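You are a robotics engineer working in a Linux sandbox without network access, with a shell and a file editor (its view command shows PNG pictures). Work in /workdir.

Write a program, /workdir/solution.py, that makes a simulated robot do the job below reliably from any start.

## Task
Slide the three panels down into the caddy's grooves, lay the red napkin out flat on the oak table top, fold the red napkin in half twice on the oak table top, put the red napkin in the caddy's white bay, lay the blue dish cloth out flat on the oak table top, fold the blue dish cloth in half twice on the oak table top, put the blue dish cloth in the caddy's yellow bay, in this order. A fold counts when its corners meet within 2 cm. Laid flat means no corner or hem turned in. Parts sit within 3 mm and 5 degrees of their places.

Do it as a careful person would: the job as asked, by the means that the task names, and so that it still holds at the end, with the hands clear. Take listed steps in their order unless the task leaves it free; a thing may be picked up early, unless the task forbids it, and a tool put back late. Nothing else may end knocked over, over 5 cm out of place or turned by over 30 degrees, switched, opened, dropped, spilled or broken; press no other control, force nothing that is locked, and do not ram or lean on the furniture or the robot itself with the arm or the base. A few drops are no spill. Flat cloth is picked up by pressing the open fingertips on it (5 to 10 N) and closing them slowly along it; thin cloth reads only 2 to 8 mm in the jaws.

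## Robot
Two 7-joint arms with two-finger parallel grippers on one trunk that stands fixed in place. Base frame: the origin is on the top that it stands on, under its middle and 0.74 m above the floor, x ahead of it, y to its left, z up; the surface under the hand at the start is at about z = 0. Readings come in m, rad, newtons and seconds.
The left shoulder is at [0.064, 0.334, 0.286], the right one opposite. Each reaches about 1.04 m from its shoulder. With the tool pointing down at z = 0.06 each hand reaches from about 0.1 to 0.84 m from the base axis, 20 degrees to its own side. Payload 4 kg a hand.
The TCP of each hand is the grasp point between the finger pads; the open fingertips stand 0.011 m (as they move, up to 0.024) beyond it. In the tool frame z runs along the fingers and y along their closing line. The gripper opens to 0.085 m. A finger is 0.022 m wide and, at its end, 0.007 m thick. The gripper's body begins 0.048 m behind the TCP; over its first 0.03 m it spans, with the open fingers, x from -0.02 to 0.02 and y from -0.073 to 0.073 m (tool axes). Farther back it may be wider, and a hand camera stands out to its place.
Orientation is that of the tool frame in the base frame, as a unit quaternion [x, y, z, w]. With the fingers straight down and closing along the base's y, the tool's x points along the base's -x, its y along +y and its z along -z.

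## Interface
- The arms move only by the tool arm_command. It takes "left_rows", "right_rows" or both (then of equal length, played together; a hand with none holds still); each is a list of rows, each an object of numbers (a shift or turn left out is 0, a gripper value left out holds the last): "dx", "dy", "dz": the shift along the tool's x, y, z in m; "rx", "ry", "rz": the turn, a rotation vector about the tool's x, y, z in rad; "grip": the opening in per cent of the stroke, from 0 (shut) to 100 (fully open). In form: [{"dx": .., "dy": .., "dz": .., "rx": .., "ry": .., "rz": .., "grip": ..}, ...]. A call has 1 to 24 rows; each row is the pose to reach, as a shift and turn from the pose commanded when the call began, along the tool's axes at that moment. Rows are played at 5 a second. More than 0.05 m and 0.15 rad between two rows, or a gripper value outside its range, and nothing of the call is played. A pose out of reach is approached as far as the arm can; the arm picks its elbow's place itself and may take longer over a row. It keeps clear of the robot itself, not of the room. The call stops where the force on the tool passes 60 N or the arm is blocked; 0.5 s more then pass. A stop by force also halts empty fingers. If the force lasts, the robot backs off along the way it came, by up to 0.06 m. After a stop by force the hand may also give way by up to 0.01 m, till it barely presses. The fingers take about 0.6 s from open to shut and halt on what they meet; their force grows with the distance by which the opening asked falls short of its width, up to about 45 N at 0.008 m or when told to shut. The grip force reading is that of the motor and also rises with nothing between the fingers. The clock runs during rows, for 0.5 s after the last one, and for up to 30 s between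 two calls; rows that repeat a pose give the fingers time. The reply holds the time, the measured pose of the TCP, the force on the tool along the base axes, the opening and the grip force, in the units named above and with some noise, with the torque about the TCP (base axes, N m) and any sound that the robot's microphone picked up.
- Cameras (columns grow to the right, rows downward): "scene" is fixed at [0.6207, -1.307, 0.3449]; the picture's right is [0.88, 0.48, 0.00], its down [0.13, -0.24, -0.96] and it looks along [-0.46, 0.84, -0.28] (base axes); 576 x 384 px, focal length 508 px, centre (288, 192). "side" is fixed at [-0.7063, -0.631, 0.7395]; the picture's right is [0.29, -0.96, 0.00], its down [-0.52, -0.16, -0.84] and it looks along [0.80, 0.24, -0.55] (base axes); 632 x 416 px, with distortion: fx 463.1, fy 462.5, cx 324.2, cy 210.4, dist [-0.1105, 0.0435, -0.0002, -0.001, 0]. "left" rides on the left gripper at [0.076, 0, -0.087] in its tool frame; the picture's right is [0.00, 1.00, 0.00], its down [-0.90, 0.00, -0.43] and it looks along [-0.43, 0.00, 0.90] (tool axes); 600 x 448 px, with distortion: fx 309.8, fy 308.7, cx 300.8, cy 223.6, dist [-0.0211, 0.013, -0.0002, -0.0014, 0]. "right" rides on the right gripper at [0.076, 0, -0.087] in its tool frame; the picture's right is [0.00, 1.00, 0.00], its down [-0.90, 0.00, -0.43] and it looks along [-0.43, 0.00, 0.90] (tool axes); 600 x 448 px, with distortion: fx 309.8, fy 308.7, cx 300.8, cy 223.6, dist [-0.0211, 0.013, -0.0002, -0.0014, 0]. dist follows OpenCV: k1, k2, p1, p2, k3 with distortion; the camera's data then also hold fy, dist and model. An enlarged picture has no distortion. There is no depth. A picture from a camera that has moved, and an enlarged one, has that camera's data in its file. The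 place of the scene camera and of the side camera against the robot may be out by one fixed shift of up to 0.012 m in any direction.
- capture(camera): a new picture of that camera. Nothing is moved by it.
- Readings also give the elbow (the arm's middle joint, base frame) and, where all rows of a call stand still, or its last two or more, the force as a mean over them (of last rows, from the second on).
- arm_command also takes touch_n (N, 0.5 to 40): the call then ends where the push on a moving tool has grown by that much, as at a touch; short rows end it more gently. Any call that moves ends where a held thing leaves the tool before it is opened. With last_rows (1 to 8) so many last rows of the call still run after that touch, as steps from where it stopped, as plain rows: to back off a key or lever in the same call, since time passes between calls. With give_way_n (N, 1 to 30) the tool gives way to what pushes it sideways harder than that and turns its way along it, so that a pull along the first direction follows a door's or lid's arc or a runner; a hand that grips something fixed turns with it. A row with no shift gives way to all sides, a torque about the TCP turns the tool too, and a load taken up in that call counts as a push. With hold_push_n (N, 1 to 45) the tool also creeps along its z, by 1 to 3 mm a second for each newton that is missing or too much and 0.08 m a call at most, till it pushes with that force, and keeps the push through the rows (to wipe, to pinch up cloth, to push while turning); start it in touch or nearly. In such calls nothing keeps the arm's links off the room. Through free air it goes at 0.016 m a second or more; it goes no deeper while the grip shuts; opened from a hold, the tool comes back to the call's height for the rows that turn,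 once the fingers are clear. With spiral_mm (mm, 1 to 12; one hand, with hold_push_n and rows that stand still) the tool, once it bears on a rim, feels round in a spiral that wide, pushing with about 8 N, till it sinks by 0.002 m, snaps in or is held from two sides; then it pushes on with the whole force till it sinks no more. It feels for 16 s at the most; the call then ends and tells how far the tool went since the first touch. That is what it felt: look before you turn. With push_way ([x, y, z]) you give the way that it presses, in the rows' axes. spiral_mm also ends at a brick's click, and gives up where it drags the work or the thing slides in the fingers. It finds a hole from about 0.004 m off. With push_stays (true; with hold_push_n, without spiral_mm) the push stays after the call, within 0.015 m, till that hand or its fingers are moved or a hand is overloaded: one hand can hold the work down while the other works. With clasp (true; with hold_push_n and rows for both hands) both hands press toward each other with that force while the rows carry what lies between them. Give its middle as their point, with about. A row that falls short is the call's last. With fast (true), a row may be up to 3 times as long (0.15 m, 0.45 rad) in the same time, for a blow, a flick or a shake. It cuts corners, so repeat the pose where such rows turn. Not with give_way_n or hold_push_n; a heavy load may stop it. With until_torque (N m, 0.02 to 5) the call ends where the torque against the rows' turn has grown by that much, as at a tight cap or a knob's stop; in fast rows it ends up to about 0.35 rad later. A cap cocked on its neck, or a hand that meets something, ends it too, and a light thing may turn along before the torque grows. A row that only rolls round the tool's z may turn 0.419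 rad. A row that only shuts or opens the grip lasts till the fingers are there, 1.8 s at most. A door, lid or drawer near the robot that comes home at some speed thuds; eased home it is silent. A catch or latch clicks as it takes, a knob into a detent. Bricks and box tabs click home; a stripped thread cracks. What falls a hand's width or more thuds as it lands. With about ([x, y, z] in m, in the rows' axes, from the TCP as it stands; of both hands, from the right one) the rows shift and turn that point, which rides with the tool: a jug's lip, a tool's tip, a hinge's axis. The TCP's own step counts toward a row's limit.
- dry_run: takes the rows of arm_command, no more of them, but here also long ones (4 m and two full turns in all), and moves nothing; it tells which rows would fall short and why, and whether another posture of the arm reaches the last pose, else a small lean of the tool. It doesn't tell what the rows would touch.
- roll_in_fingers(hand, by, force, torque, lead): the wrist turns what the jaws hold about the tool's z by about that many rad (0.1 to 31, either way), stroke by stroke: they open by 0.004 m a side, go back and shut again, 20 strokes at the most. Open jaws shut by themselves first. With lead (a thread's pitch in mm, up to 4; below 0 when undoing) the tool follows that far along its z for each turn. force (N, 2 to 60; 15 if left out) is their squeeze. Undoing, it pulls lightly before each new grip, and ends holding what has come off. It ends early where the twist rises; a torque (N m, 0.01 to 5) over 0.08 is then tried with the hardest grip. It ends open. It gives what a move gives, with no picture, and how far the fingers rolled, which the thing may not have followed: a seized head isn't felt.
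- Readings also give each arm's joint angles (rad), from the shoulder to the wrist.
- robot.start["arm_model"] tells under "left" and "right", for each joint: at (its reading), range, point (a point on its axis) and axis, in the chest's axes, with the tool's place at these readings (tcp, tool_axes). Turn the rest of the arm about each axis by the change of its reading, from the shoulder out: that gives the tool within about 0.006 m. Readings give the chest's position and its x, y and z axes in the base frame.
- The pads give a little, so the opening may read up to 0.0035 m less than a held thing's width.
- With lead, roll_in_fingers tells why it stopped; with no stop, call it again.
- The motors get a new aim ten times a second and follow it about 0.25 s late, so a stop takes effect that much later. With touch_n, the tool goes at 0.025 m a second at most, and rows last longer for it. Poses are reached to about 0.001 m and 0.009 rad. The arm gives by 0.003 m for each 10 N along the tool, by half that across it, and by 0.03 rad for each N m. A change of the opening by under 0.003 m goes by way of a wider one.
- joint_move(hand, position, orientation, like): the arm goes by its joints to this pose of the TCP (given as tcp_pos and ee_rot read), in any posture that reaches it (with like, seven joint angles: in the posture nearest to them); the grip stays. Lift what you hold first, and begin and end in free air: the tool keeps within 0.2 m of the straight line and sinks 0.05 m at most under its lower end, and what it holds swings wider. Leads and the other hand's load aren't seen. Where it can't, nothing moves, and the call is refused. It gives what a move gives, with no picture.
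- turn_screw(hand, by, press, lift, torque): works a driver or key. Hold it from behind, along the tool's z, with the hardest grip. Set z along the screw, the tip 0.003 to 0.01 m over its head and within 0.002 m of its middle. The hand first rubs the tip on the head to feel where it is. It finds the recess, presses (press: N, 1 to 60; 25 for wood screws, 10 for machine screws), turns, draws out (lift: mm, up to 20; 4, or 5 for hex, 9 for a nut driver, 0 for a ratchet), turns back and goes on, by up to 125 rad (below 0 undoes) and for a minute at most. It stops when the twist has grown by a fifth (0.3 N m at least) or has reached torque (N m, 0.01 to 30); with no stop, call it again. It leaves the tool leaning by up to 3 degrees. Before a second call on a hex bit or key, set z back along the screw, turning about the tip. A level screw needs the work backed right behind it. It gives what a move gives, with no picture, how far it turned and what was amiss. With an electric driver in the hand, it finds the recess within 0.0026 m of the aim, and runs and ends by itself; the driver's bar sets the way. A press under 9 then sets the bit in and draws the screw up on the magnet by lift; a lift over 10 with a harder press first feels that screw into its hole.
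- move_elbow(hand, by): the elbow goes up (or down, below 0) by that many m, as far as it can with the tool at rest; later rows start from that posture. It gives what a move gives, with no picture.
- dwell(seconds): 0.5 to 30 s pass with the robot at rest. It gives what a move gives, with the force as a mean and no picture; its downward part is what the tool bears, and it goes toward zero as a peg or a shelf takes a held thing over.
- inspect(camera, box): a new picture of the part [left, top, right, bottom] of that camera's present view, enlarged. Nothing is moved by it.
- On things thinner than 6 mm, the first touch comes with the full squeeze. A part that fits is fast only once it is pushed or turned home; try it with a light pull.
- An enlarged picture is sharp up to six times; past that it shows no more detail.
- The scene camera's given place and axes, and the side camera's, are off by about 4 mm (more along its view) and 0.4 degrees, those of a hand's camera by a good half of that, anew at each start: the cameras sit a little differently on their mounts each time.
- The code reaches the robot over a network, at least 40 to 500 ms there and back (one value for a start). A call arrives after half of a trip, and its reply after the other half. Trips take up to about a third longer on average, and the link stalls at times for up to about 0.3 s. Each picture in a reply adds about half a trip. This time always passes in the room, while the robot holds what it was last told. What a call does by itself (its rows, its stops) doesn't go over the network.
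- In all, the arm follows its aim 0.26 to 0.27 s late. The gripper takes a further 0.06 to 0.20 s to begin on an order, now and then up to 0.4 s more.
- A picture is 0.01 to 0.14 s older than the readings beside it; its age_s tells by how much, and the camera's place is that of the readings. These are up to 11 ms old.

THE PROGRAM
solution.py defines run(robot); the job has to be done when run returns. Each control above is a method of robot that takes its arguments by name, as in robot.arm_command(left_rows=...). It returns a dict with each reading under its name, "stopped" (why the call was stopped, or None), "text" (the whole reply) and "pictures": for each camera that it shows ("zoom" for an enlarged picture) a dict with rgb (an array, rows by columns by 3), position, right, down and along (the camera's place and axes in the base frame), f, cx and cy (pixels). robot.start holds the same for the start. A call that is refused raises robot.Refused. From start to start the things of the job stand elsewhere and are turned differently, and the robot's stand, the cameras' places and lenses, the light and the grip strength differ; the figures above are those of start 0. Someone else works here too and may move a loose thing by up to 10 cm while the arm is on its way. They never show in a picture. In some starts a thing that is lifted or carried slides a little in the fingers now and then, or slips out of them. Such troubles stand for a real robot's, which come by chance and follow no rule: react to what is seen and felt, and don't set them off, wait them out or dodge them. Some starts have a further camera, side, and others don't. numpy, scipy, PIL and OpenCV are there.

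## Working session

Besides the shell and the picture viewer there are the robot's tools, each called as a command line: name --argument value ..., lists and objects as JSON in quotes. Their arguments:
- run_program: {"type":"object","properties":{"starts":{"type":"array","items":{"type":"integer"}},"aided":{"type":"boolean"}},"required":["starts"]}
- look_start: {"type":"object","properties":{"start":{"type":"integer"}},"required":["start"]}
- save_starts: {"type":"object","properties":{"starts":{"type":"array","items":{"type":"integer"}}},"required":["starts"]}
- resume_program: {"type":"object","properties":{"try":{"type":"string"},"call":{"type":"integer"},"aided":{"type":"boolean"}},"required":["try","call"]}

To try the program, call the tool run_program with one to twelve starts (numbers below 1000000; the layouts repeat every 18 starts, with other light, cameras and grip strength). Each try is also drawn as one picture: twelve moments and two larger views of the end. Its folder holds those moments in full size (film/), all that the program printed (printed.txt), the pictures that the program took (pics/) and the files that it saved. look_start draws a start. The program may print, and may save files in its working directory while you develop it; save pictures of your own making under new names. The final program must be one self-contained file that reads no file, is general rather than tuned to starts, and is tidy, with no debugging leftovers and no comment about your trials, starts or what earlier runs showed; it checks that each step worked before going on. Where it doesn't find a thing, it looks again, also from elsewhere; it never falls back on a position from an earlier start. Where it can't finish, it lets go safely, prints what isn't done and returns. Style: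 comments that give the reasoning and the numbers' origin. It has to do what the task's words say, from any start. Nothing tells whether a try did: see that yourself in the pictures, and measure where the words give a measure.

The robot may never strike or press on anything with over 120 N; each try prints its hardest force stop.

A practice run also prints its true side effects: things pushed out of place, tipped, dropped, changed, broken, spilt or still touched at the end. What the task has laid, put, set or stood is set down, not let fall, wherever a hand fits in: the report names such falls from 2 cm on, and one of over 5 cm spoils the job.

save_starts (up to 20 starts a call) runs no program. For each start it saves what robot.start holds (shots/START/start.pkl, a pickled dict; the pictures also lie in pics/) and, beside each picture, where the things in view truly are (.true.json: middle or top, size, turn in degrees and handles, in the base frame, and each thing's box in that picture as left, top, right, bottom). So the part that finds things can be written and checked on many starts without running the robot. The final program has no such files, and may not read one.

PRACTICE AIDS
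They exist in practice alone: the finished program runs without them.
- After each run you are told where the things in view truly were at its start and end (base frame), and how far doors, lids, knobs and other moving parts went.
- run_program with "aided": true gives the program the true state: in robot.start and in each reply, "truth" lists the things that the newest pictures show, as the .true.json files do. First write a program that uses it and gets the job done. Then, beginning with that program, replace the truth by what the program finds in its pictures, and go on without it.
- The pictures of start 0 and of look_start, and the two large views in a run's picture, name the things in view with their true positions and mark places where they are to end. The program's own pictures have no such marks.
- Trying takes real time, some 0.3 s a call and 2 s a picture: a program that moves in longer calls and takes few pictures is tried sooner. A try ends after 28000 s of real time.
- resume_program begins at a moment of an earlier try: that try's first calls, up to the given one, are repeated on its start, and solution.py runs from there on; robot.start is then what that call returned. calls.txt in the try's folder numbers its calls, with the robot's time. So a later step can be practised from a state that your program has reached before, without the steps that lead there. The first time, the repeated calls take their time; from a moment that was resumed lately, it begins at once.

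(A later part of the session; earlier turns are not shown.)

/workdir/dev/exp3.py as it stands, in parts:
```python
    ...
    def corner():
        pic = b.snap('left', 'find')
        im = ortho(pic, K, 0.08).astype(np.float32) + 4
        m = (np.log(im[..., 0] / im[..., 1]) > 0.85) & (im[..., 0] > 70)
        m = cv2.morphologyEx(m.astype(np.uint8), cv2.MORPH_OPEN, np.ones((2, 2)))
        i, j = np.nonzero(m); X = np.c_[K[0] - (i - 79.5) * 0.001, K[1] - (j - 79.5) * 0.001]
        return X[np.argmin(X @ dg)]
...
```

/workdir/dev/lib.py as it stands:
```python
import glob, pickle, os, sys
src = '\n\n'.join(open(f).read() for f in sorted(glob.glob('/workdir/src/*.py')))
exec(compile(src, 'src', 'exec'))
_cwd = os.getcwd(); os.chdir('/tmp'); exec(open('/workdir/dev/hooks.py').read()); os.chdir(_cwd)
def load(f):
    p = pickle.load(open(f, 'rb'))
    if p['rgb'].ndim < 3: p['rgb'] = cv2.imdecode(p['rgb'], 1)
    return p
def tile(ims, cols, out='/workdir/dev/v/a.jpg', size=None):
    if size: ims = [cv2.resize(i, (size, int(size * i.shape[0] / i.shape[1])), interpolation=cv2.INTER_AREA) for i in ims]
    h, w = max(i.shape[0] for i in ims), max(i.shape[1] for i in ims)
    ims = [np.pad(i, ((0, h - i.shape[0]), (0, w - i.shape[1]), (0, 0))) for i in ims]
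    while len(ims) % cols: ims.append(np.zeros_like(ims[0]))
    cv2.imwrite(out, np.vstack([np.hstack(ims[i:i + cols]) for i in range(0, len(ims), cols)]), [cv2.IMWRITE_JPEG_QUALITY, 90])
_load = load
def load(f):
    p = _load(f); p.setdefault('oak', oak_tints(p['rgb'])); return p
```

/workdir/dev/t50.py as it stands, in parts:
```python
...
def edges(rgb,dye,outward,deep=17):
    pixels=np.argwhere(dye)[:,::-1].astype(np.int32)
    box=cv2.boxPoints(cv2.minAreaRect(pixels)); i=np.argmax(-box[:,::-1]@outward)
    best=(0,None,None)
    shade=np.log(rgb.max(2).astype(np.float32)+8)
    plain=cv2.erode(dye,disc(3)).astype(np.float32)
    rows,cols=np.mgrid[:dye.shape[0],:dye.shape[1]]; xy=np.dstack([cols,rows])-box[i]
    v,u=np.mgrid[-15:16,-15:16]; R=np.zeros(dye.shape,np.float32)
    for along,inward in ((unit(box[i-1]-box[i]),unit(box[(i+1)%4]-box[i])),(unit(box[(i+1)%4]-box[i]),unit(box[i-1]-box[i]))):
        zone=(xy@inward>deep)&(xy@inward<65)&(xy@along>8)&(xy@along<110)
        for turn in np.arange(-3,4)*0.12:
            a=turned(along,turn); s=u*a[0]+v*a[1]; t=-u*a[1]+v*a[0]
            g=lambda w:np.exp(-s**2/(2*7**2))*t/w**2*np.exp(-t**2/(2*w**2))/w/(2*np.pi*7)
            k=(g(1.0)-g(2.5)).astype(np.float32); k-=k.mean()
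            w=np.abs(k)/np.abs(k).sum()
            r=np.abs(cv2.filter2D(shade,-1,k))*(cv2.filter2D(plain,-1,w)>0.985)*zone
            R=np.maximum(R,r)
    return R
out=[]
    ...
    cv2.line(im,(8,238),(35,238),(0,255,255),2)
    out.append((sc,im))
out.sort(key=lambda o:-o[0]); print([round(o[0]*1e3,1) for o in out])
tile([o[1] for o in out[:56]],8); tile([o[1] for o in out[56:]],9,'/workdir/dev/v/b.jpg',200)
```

View /workdir/dev/v/a.jpg

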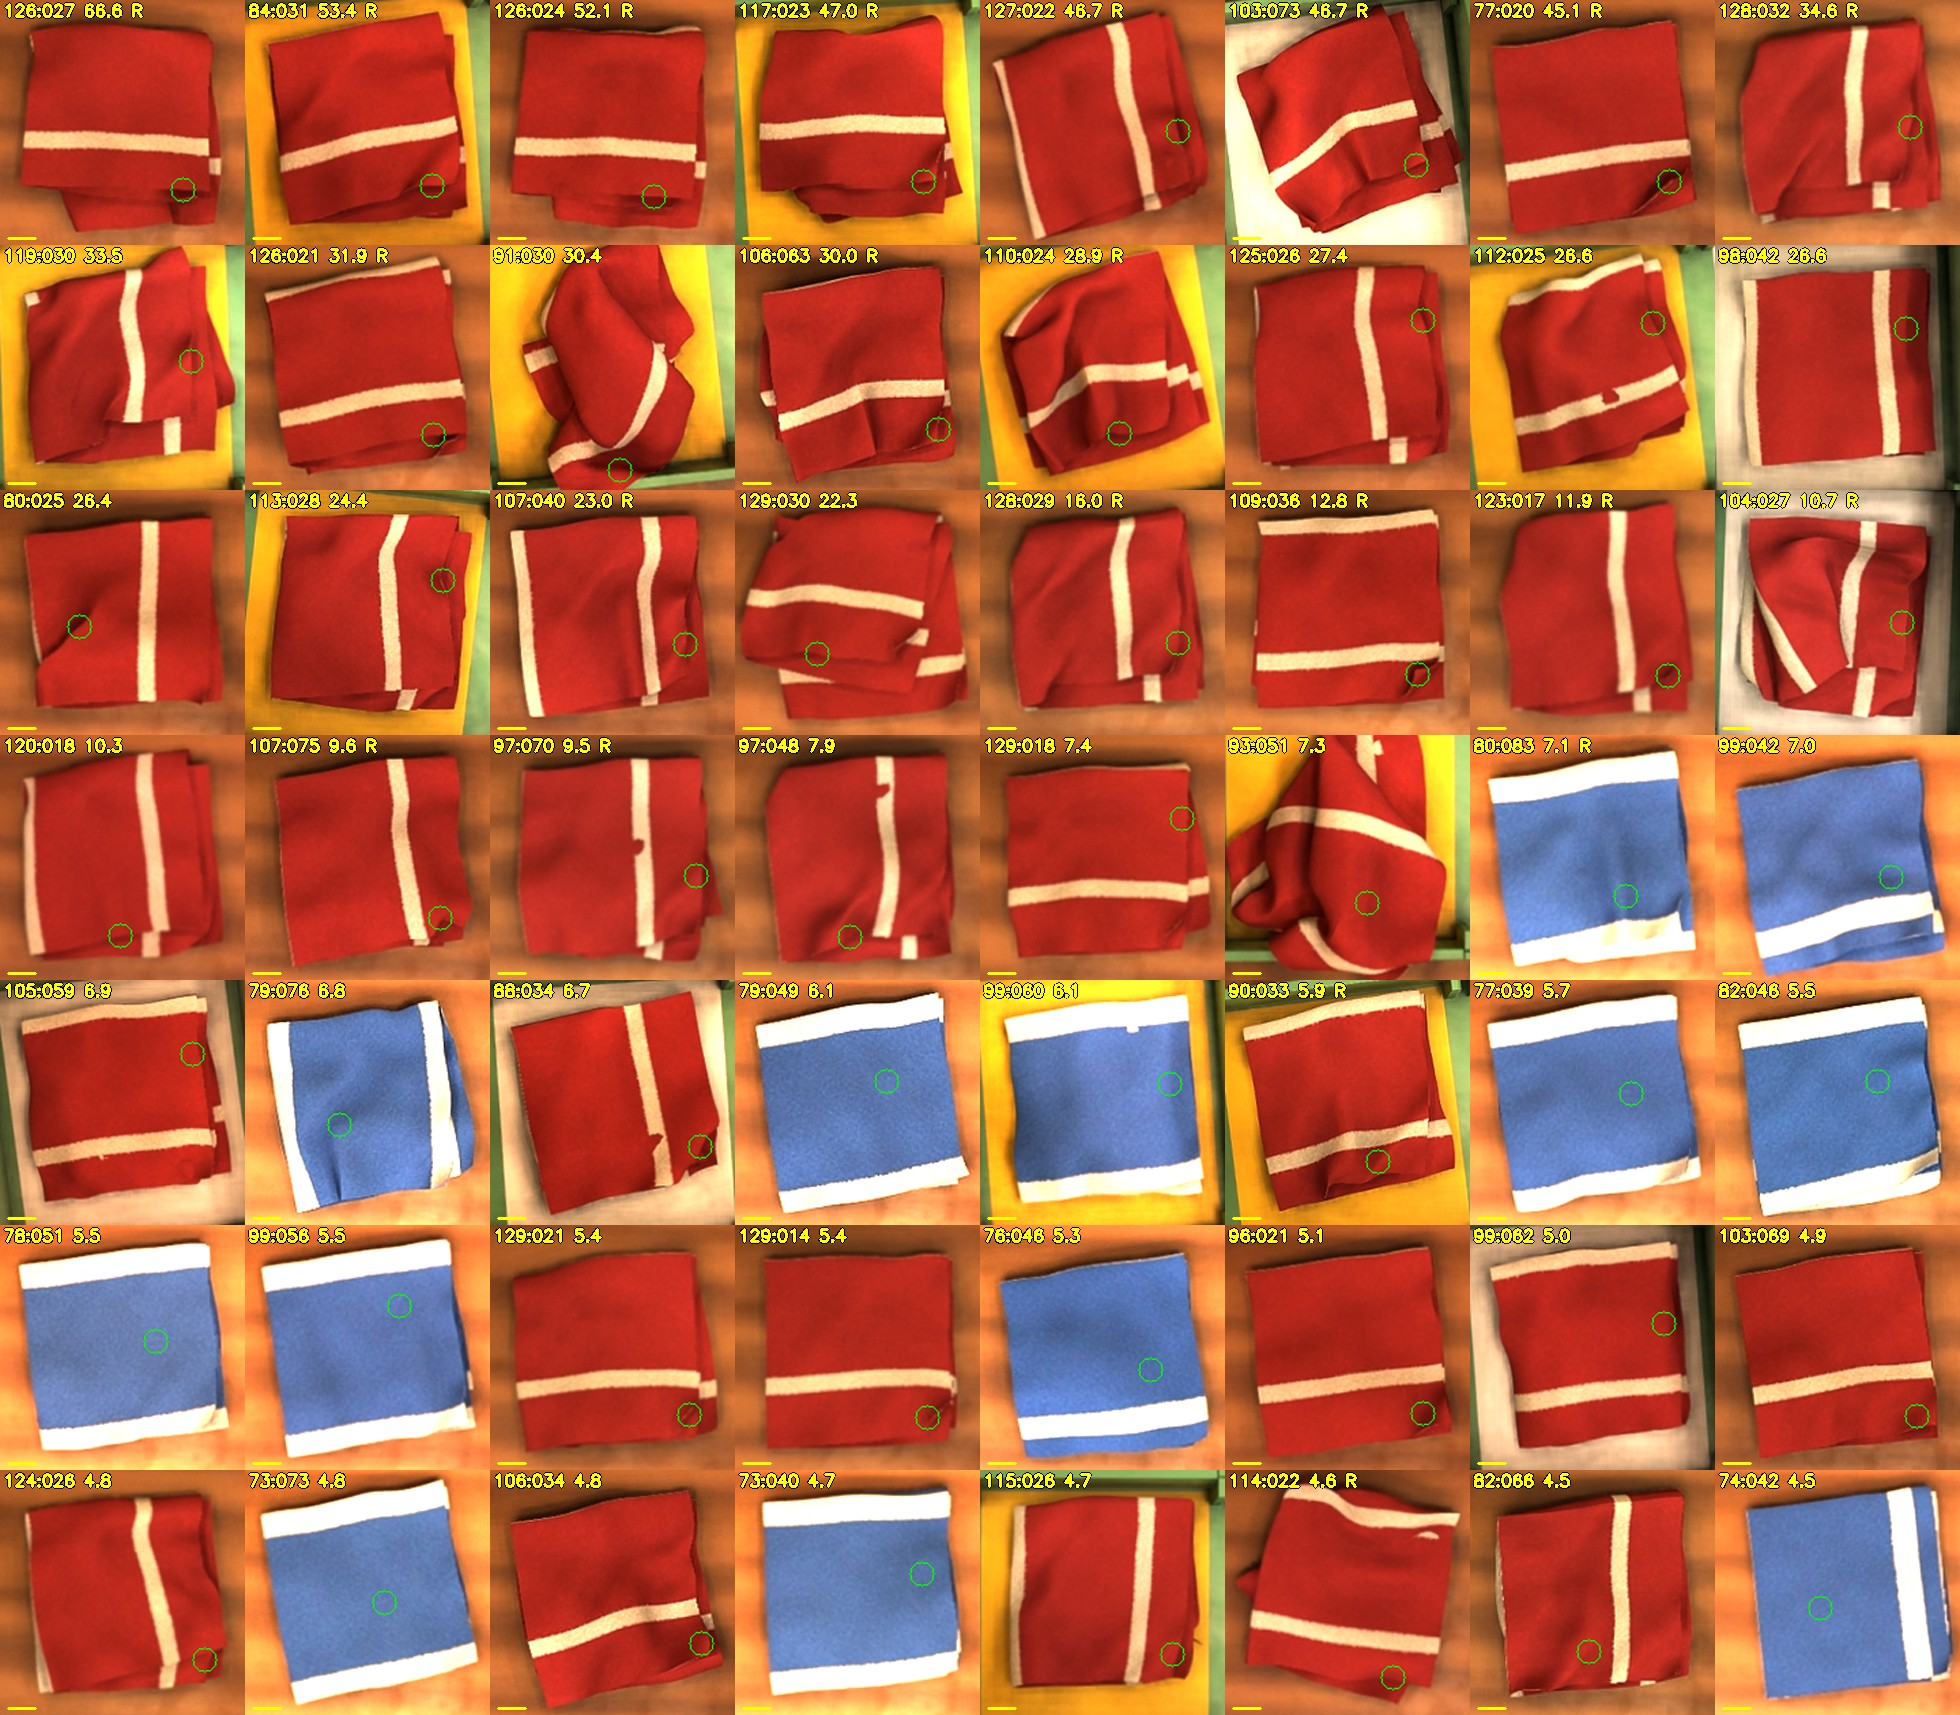

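```bash
cd /workdir; python3 - <<'E'
s=open('dev/t50.py').read()
s=s.replace("(xy@along<110)","(xy@along<70)").replace("out.append((sc,im))","out.append((max(sc,0.0089*o['old']),im))").replace("tile([o[1] for o in out[:56]],8); tile([o[1] for o in out[56:]],9,'/workdir/dev/v/b.jpg',200)","tile([o[1] for o in out[:40]],8); tile([o[1] for o in out[40:]],10,'/workdir/dev/v/b.jpg',190)").replace("print([round(o[0]*1e3,1) for o in out])","")
open('dev/t50.py','w').write(s)
E
python3 dev/t50.py
```

```text
(no output)
```

View /workdir/dev/v/a.jpg

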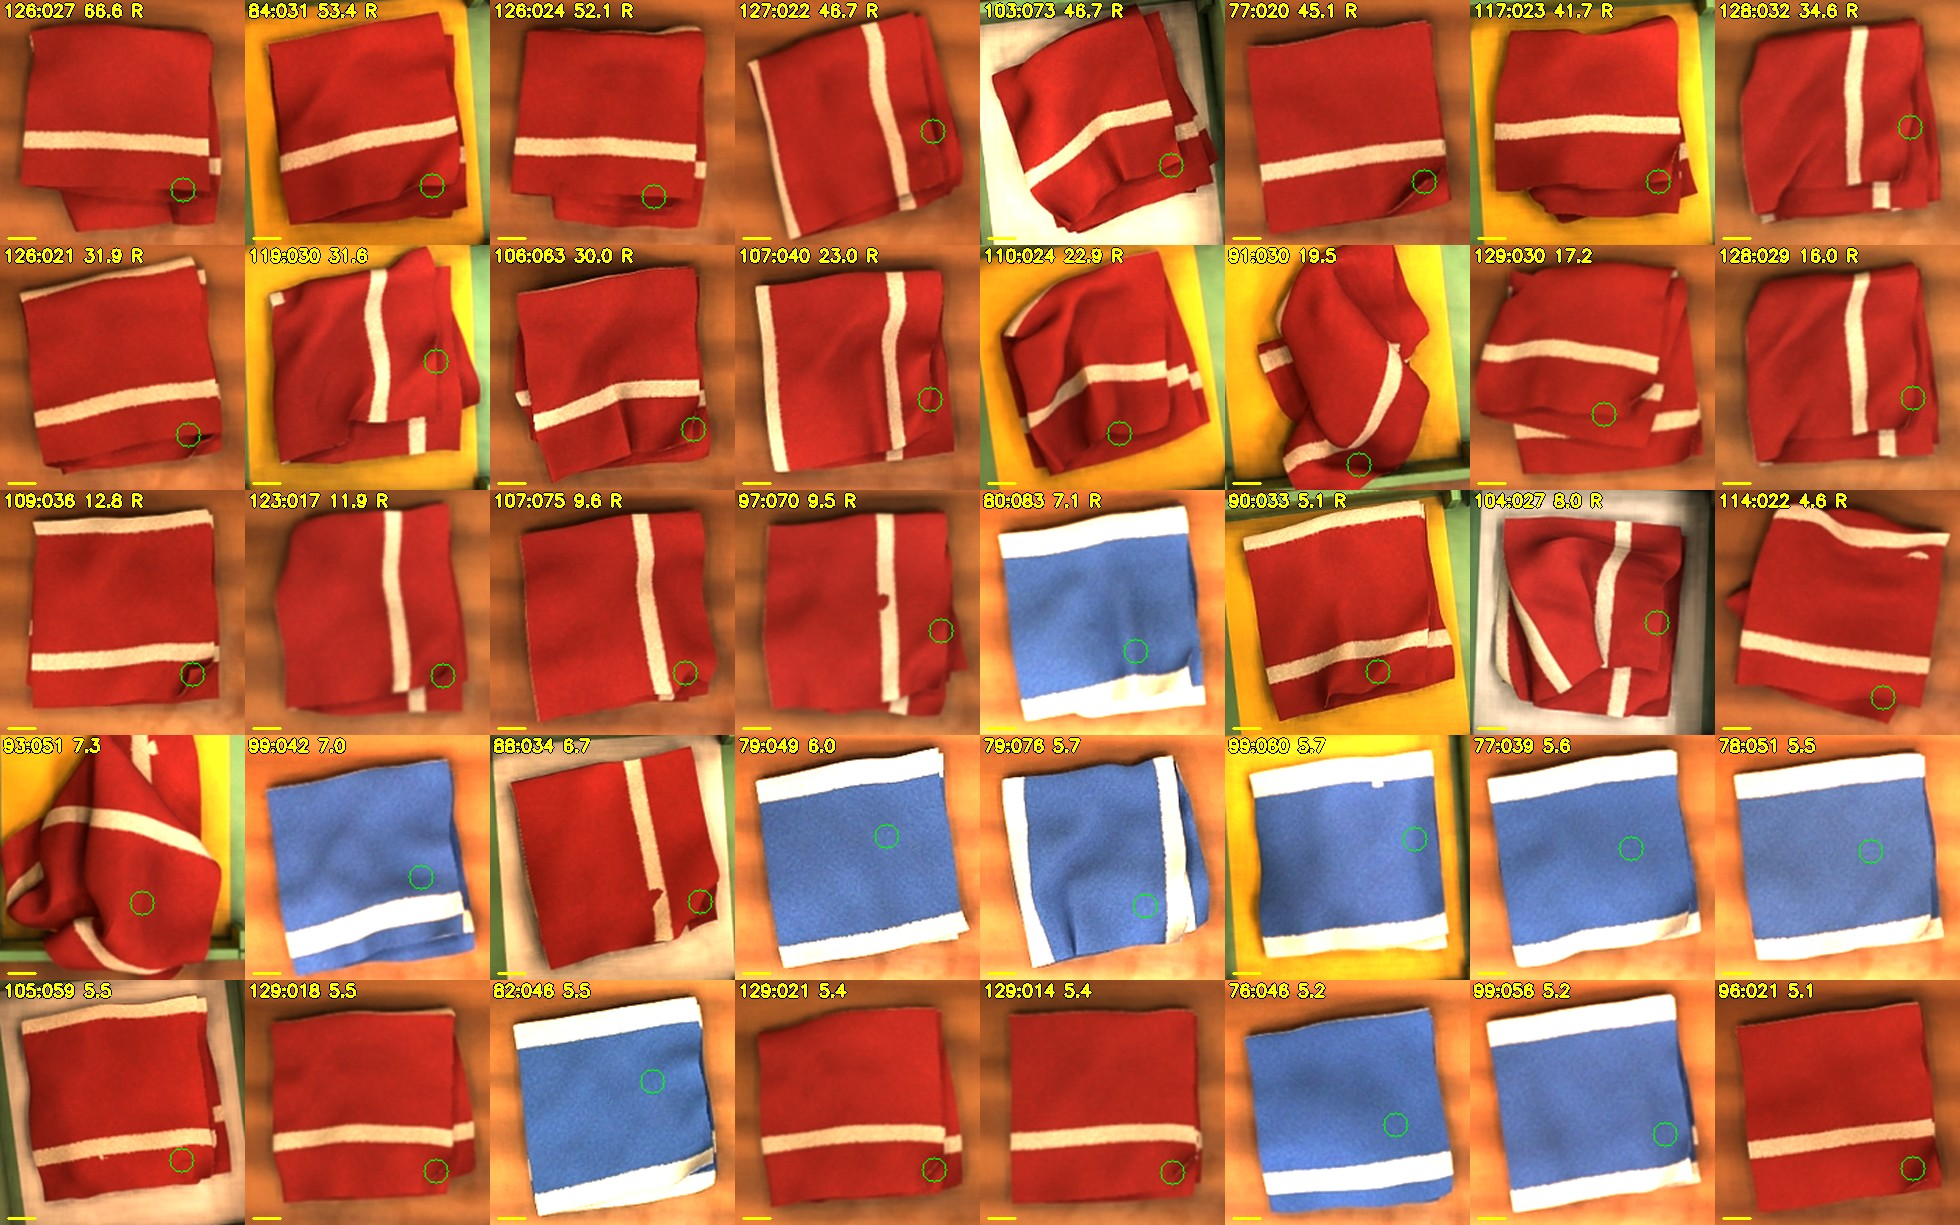

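View /workdir/dev/v/b.jpg

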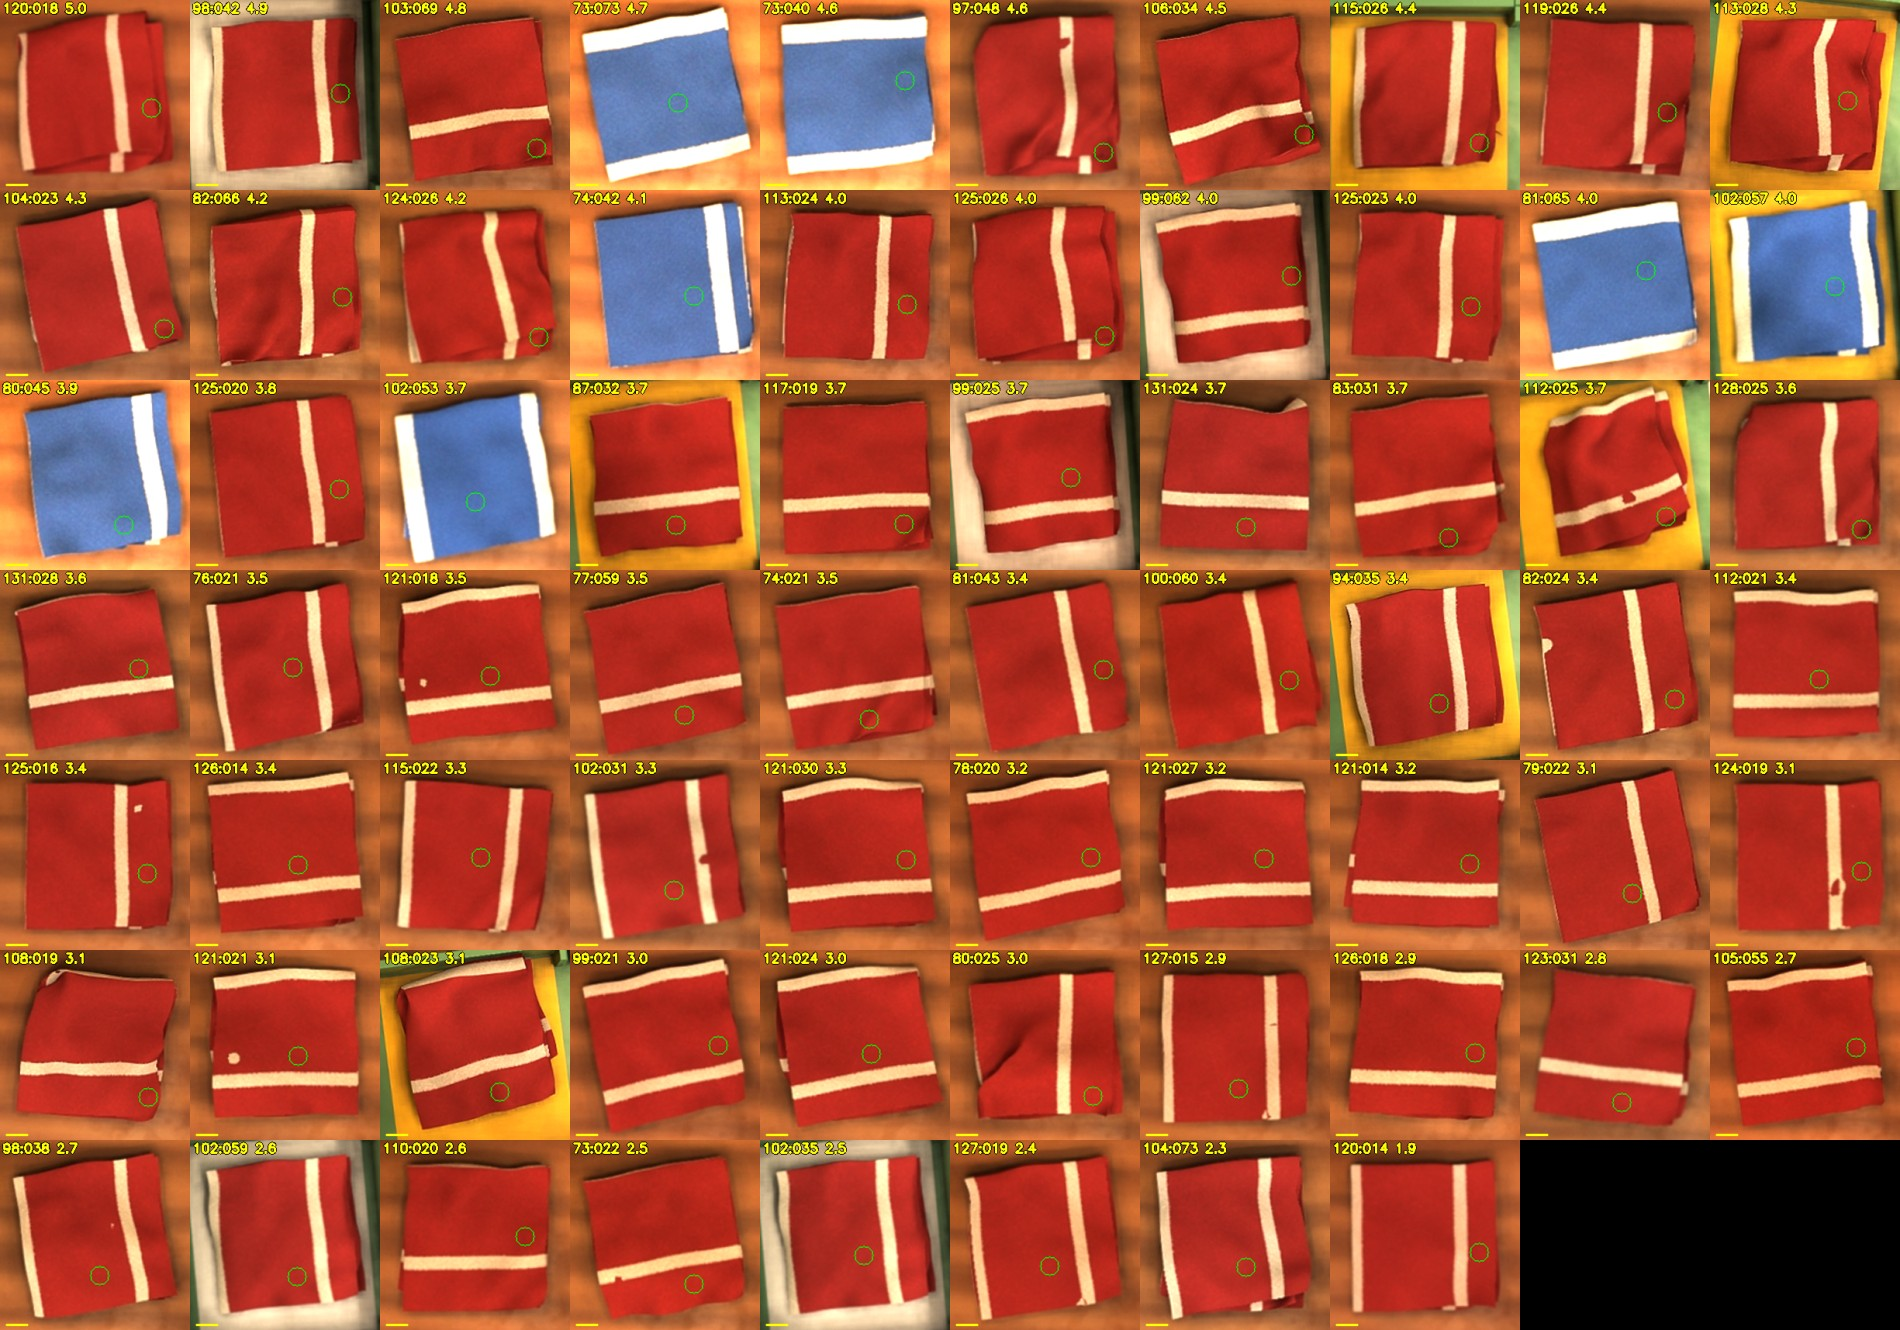

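```bash
cd /workdir; cat > dev/t51.py <<'E'
exec(open('/workdir/dev/lib.py').read())
P=pickle.load(open('/tmp/packets.pkl','rb'))
rows=[]
for o in P:
    dye=o['dye']; pixels=np.argwhere(dye)[:,::-1].astype(np.int32)
    box=cv2.boxPoints(cv2.minAreaRect(pixels)); corner=box[np.argmax(-box[:,::-1]@o['d'])]
    shade=np.log(cv2.GaussianBlur(o['rgb'].max(2).astype(np.float32),(0,0),1.0)+8); sl=np.hypot(cv2.Sobel(shade,cv2.CV_32F,1,0),cv2.Sobel(shade,cv2.CV_32F,0,1))/8
    hull=cv2.distanceTransform(cv2.fillConvexPoly(np.zeros_like(dye),cv2.convexHull(pixels),1),cv2.DIST_L2,5); inner=cv2.distanceTransform(dye,cv2.DIST_L2,5)>4
    r,c=np.mgrid[:dye.shape[0],:dye.shape[1]]; dist=np.hypot(c-corner[0],r-corner[1])
    sc=[np.sort(sl[(hull>deep)&inner&(dist<rad)])[::-1][:26][-1]*1e3 for deep,rad in ((15,60),(15,70),(15,80))]
    rows.append((sc,o['f'][23:26].strip('/')+':'+os.path.basename(o['f'])[1:4],o['col'],'bay' in o['f']))
for sc,n,col,b in sorted(rows,key=lambda r:-r[0][1]):
    if 15<sc[2] and sc[0]<45: print(n,col,'bay' if b else '',np.round(sc))
E
python3 dev/t51.py
```

```text
128:032 red  [42. 59. 65.]
107:040 red  [44. 55. 61.]
119:030 red bay [23. 55. 60.]
104:027 red bay [38. 49. 53.]
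90:033 red bay [41. 43. 43.]
129:030 red  [25. 42. 42.]
107:075 red  [40. 40. 40.]
97:070 red  [34. 34. 34.]
114:022 red  [34. 34. 34.]
91:030 red bay [23. 32. 36.]
80:083 blue  [31. 31. 31.]
99:042 blue  [29. 30. 31.]
96:021 red  [29. 29. 29.]
74:021 red  [17. 28. 28.]
98:042 red bay [22. 28. 40.]
129:014 red  [28. 28. 28.]
97:048 red  [25. 26. 32.]
119:026 red  [26. 26. 26.]
129:018 red  [25. 26. 26.]
129:021 red  [26. 26. 26.]
128:025 red  [25. 25. 25.]
106:034 red  [23. 25. 25.]
99:060 blue bay [23. 24. 25.]
76:021 red  [24. 24. 24.]
124:026 red  [22. 23. 23.]
103:069 red  [20. 20. 20.]
125:026 red  [15. 19. 25.]
117:019 red  [19. 19. 19.]
112:021 red  [19. 19. 19.]
104:073 red  [18. 18. 18.]
120:018 red  [11. 17. 32.]
99:025 red bay [13. 17. 17.]
93:051 red bay [14. 16. 19.]
108:023 red bay [10. 16. 16.]
105:059 red bay [16. 16. 16.]
104:023 red  [16. 16. 16.]
83:031 red  [15. 16. 16.]
82:066 red  [15. 15. 16.]
79:076 blue  [15. 15. 16.]
88:034 red bay [14. 14. 15.]
82:046 blue  [13. 14. 19.]
112:025 red bay [12. 12. 19.]
```

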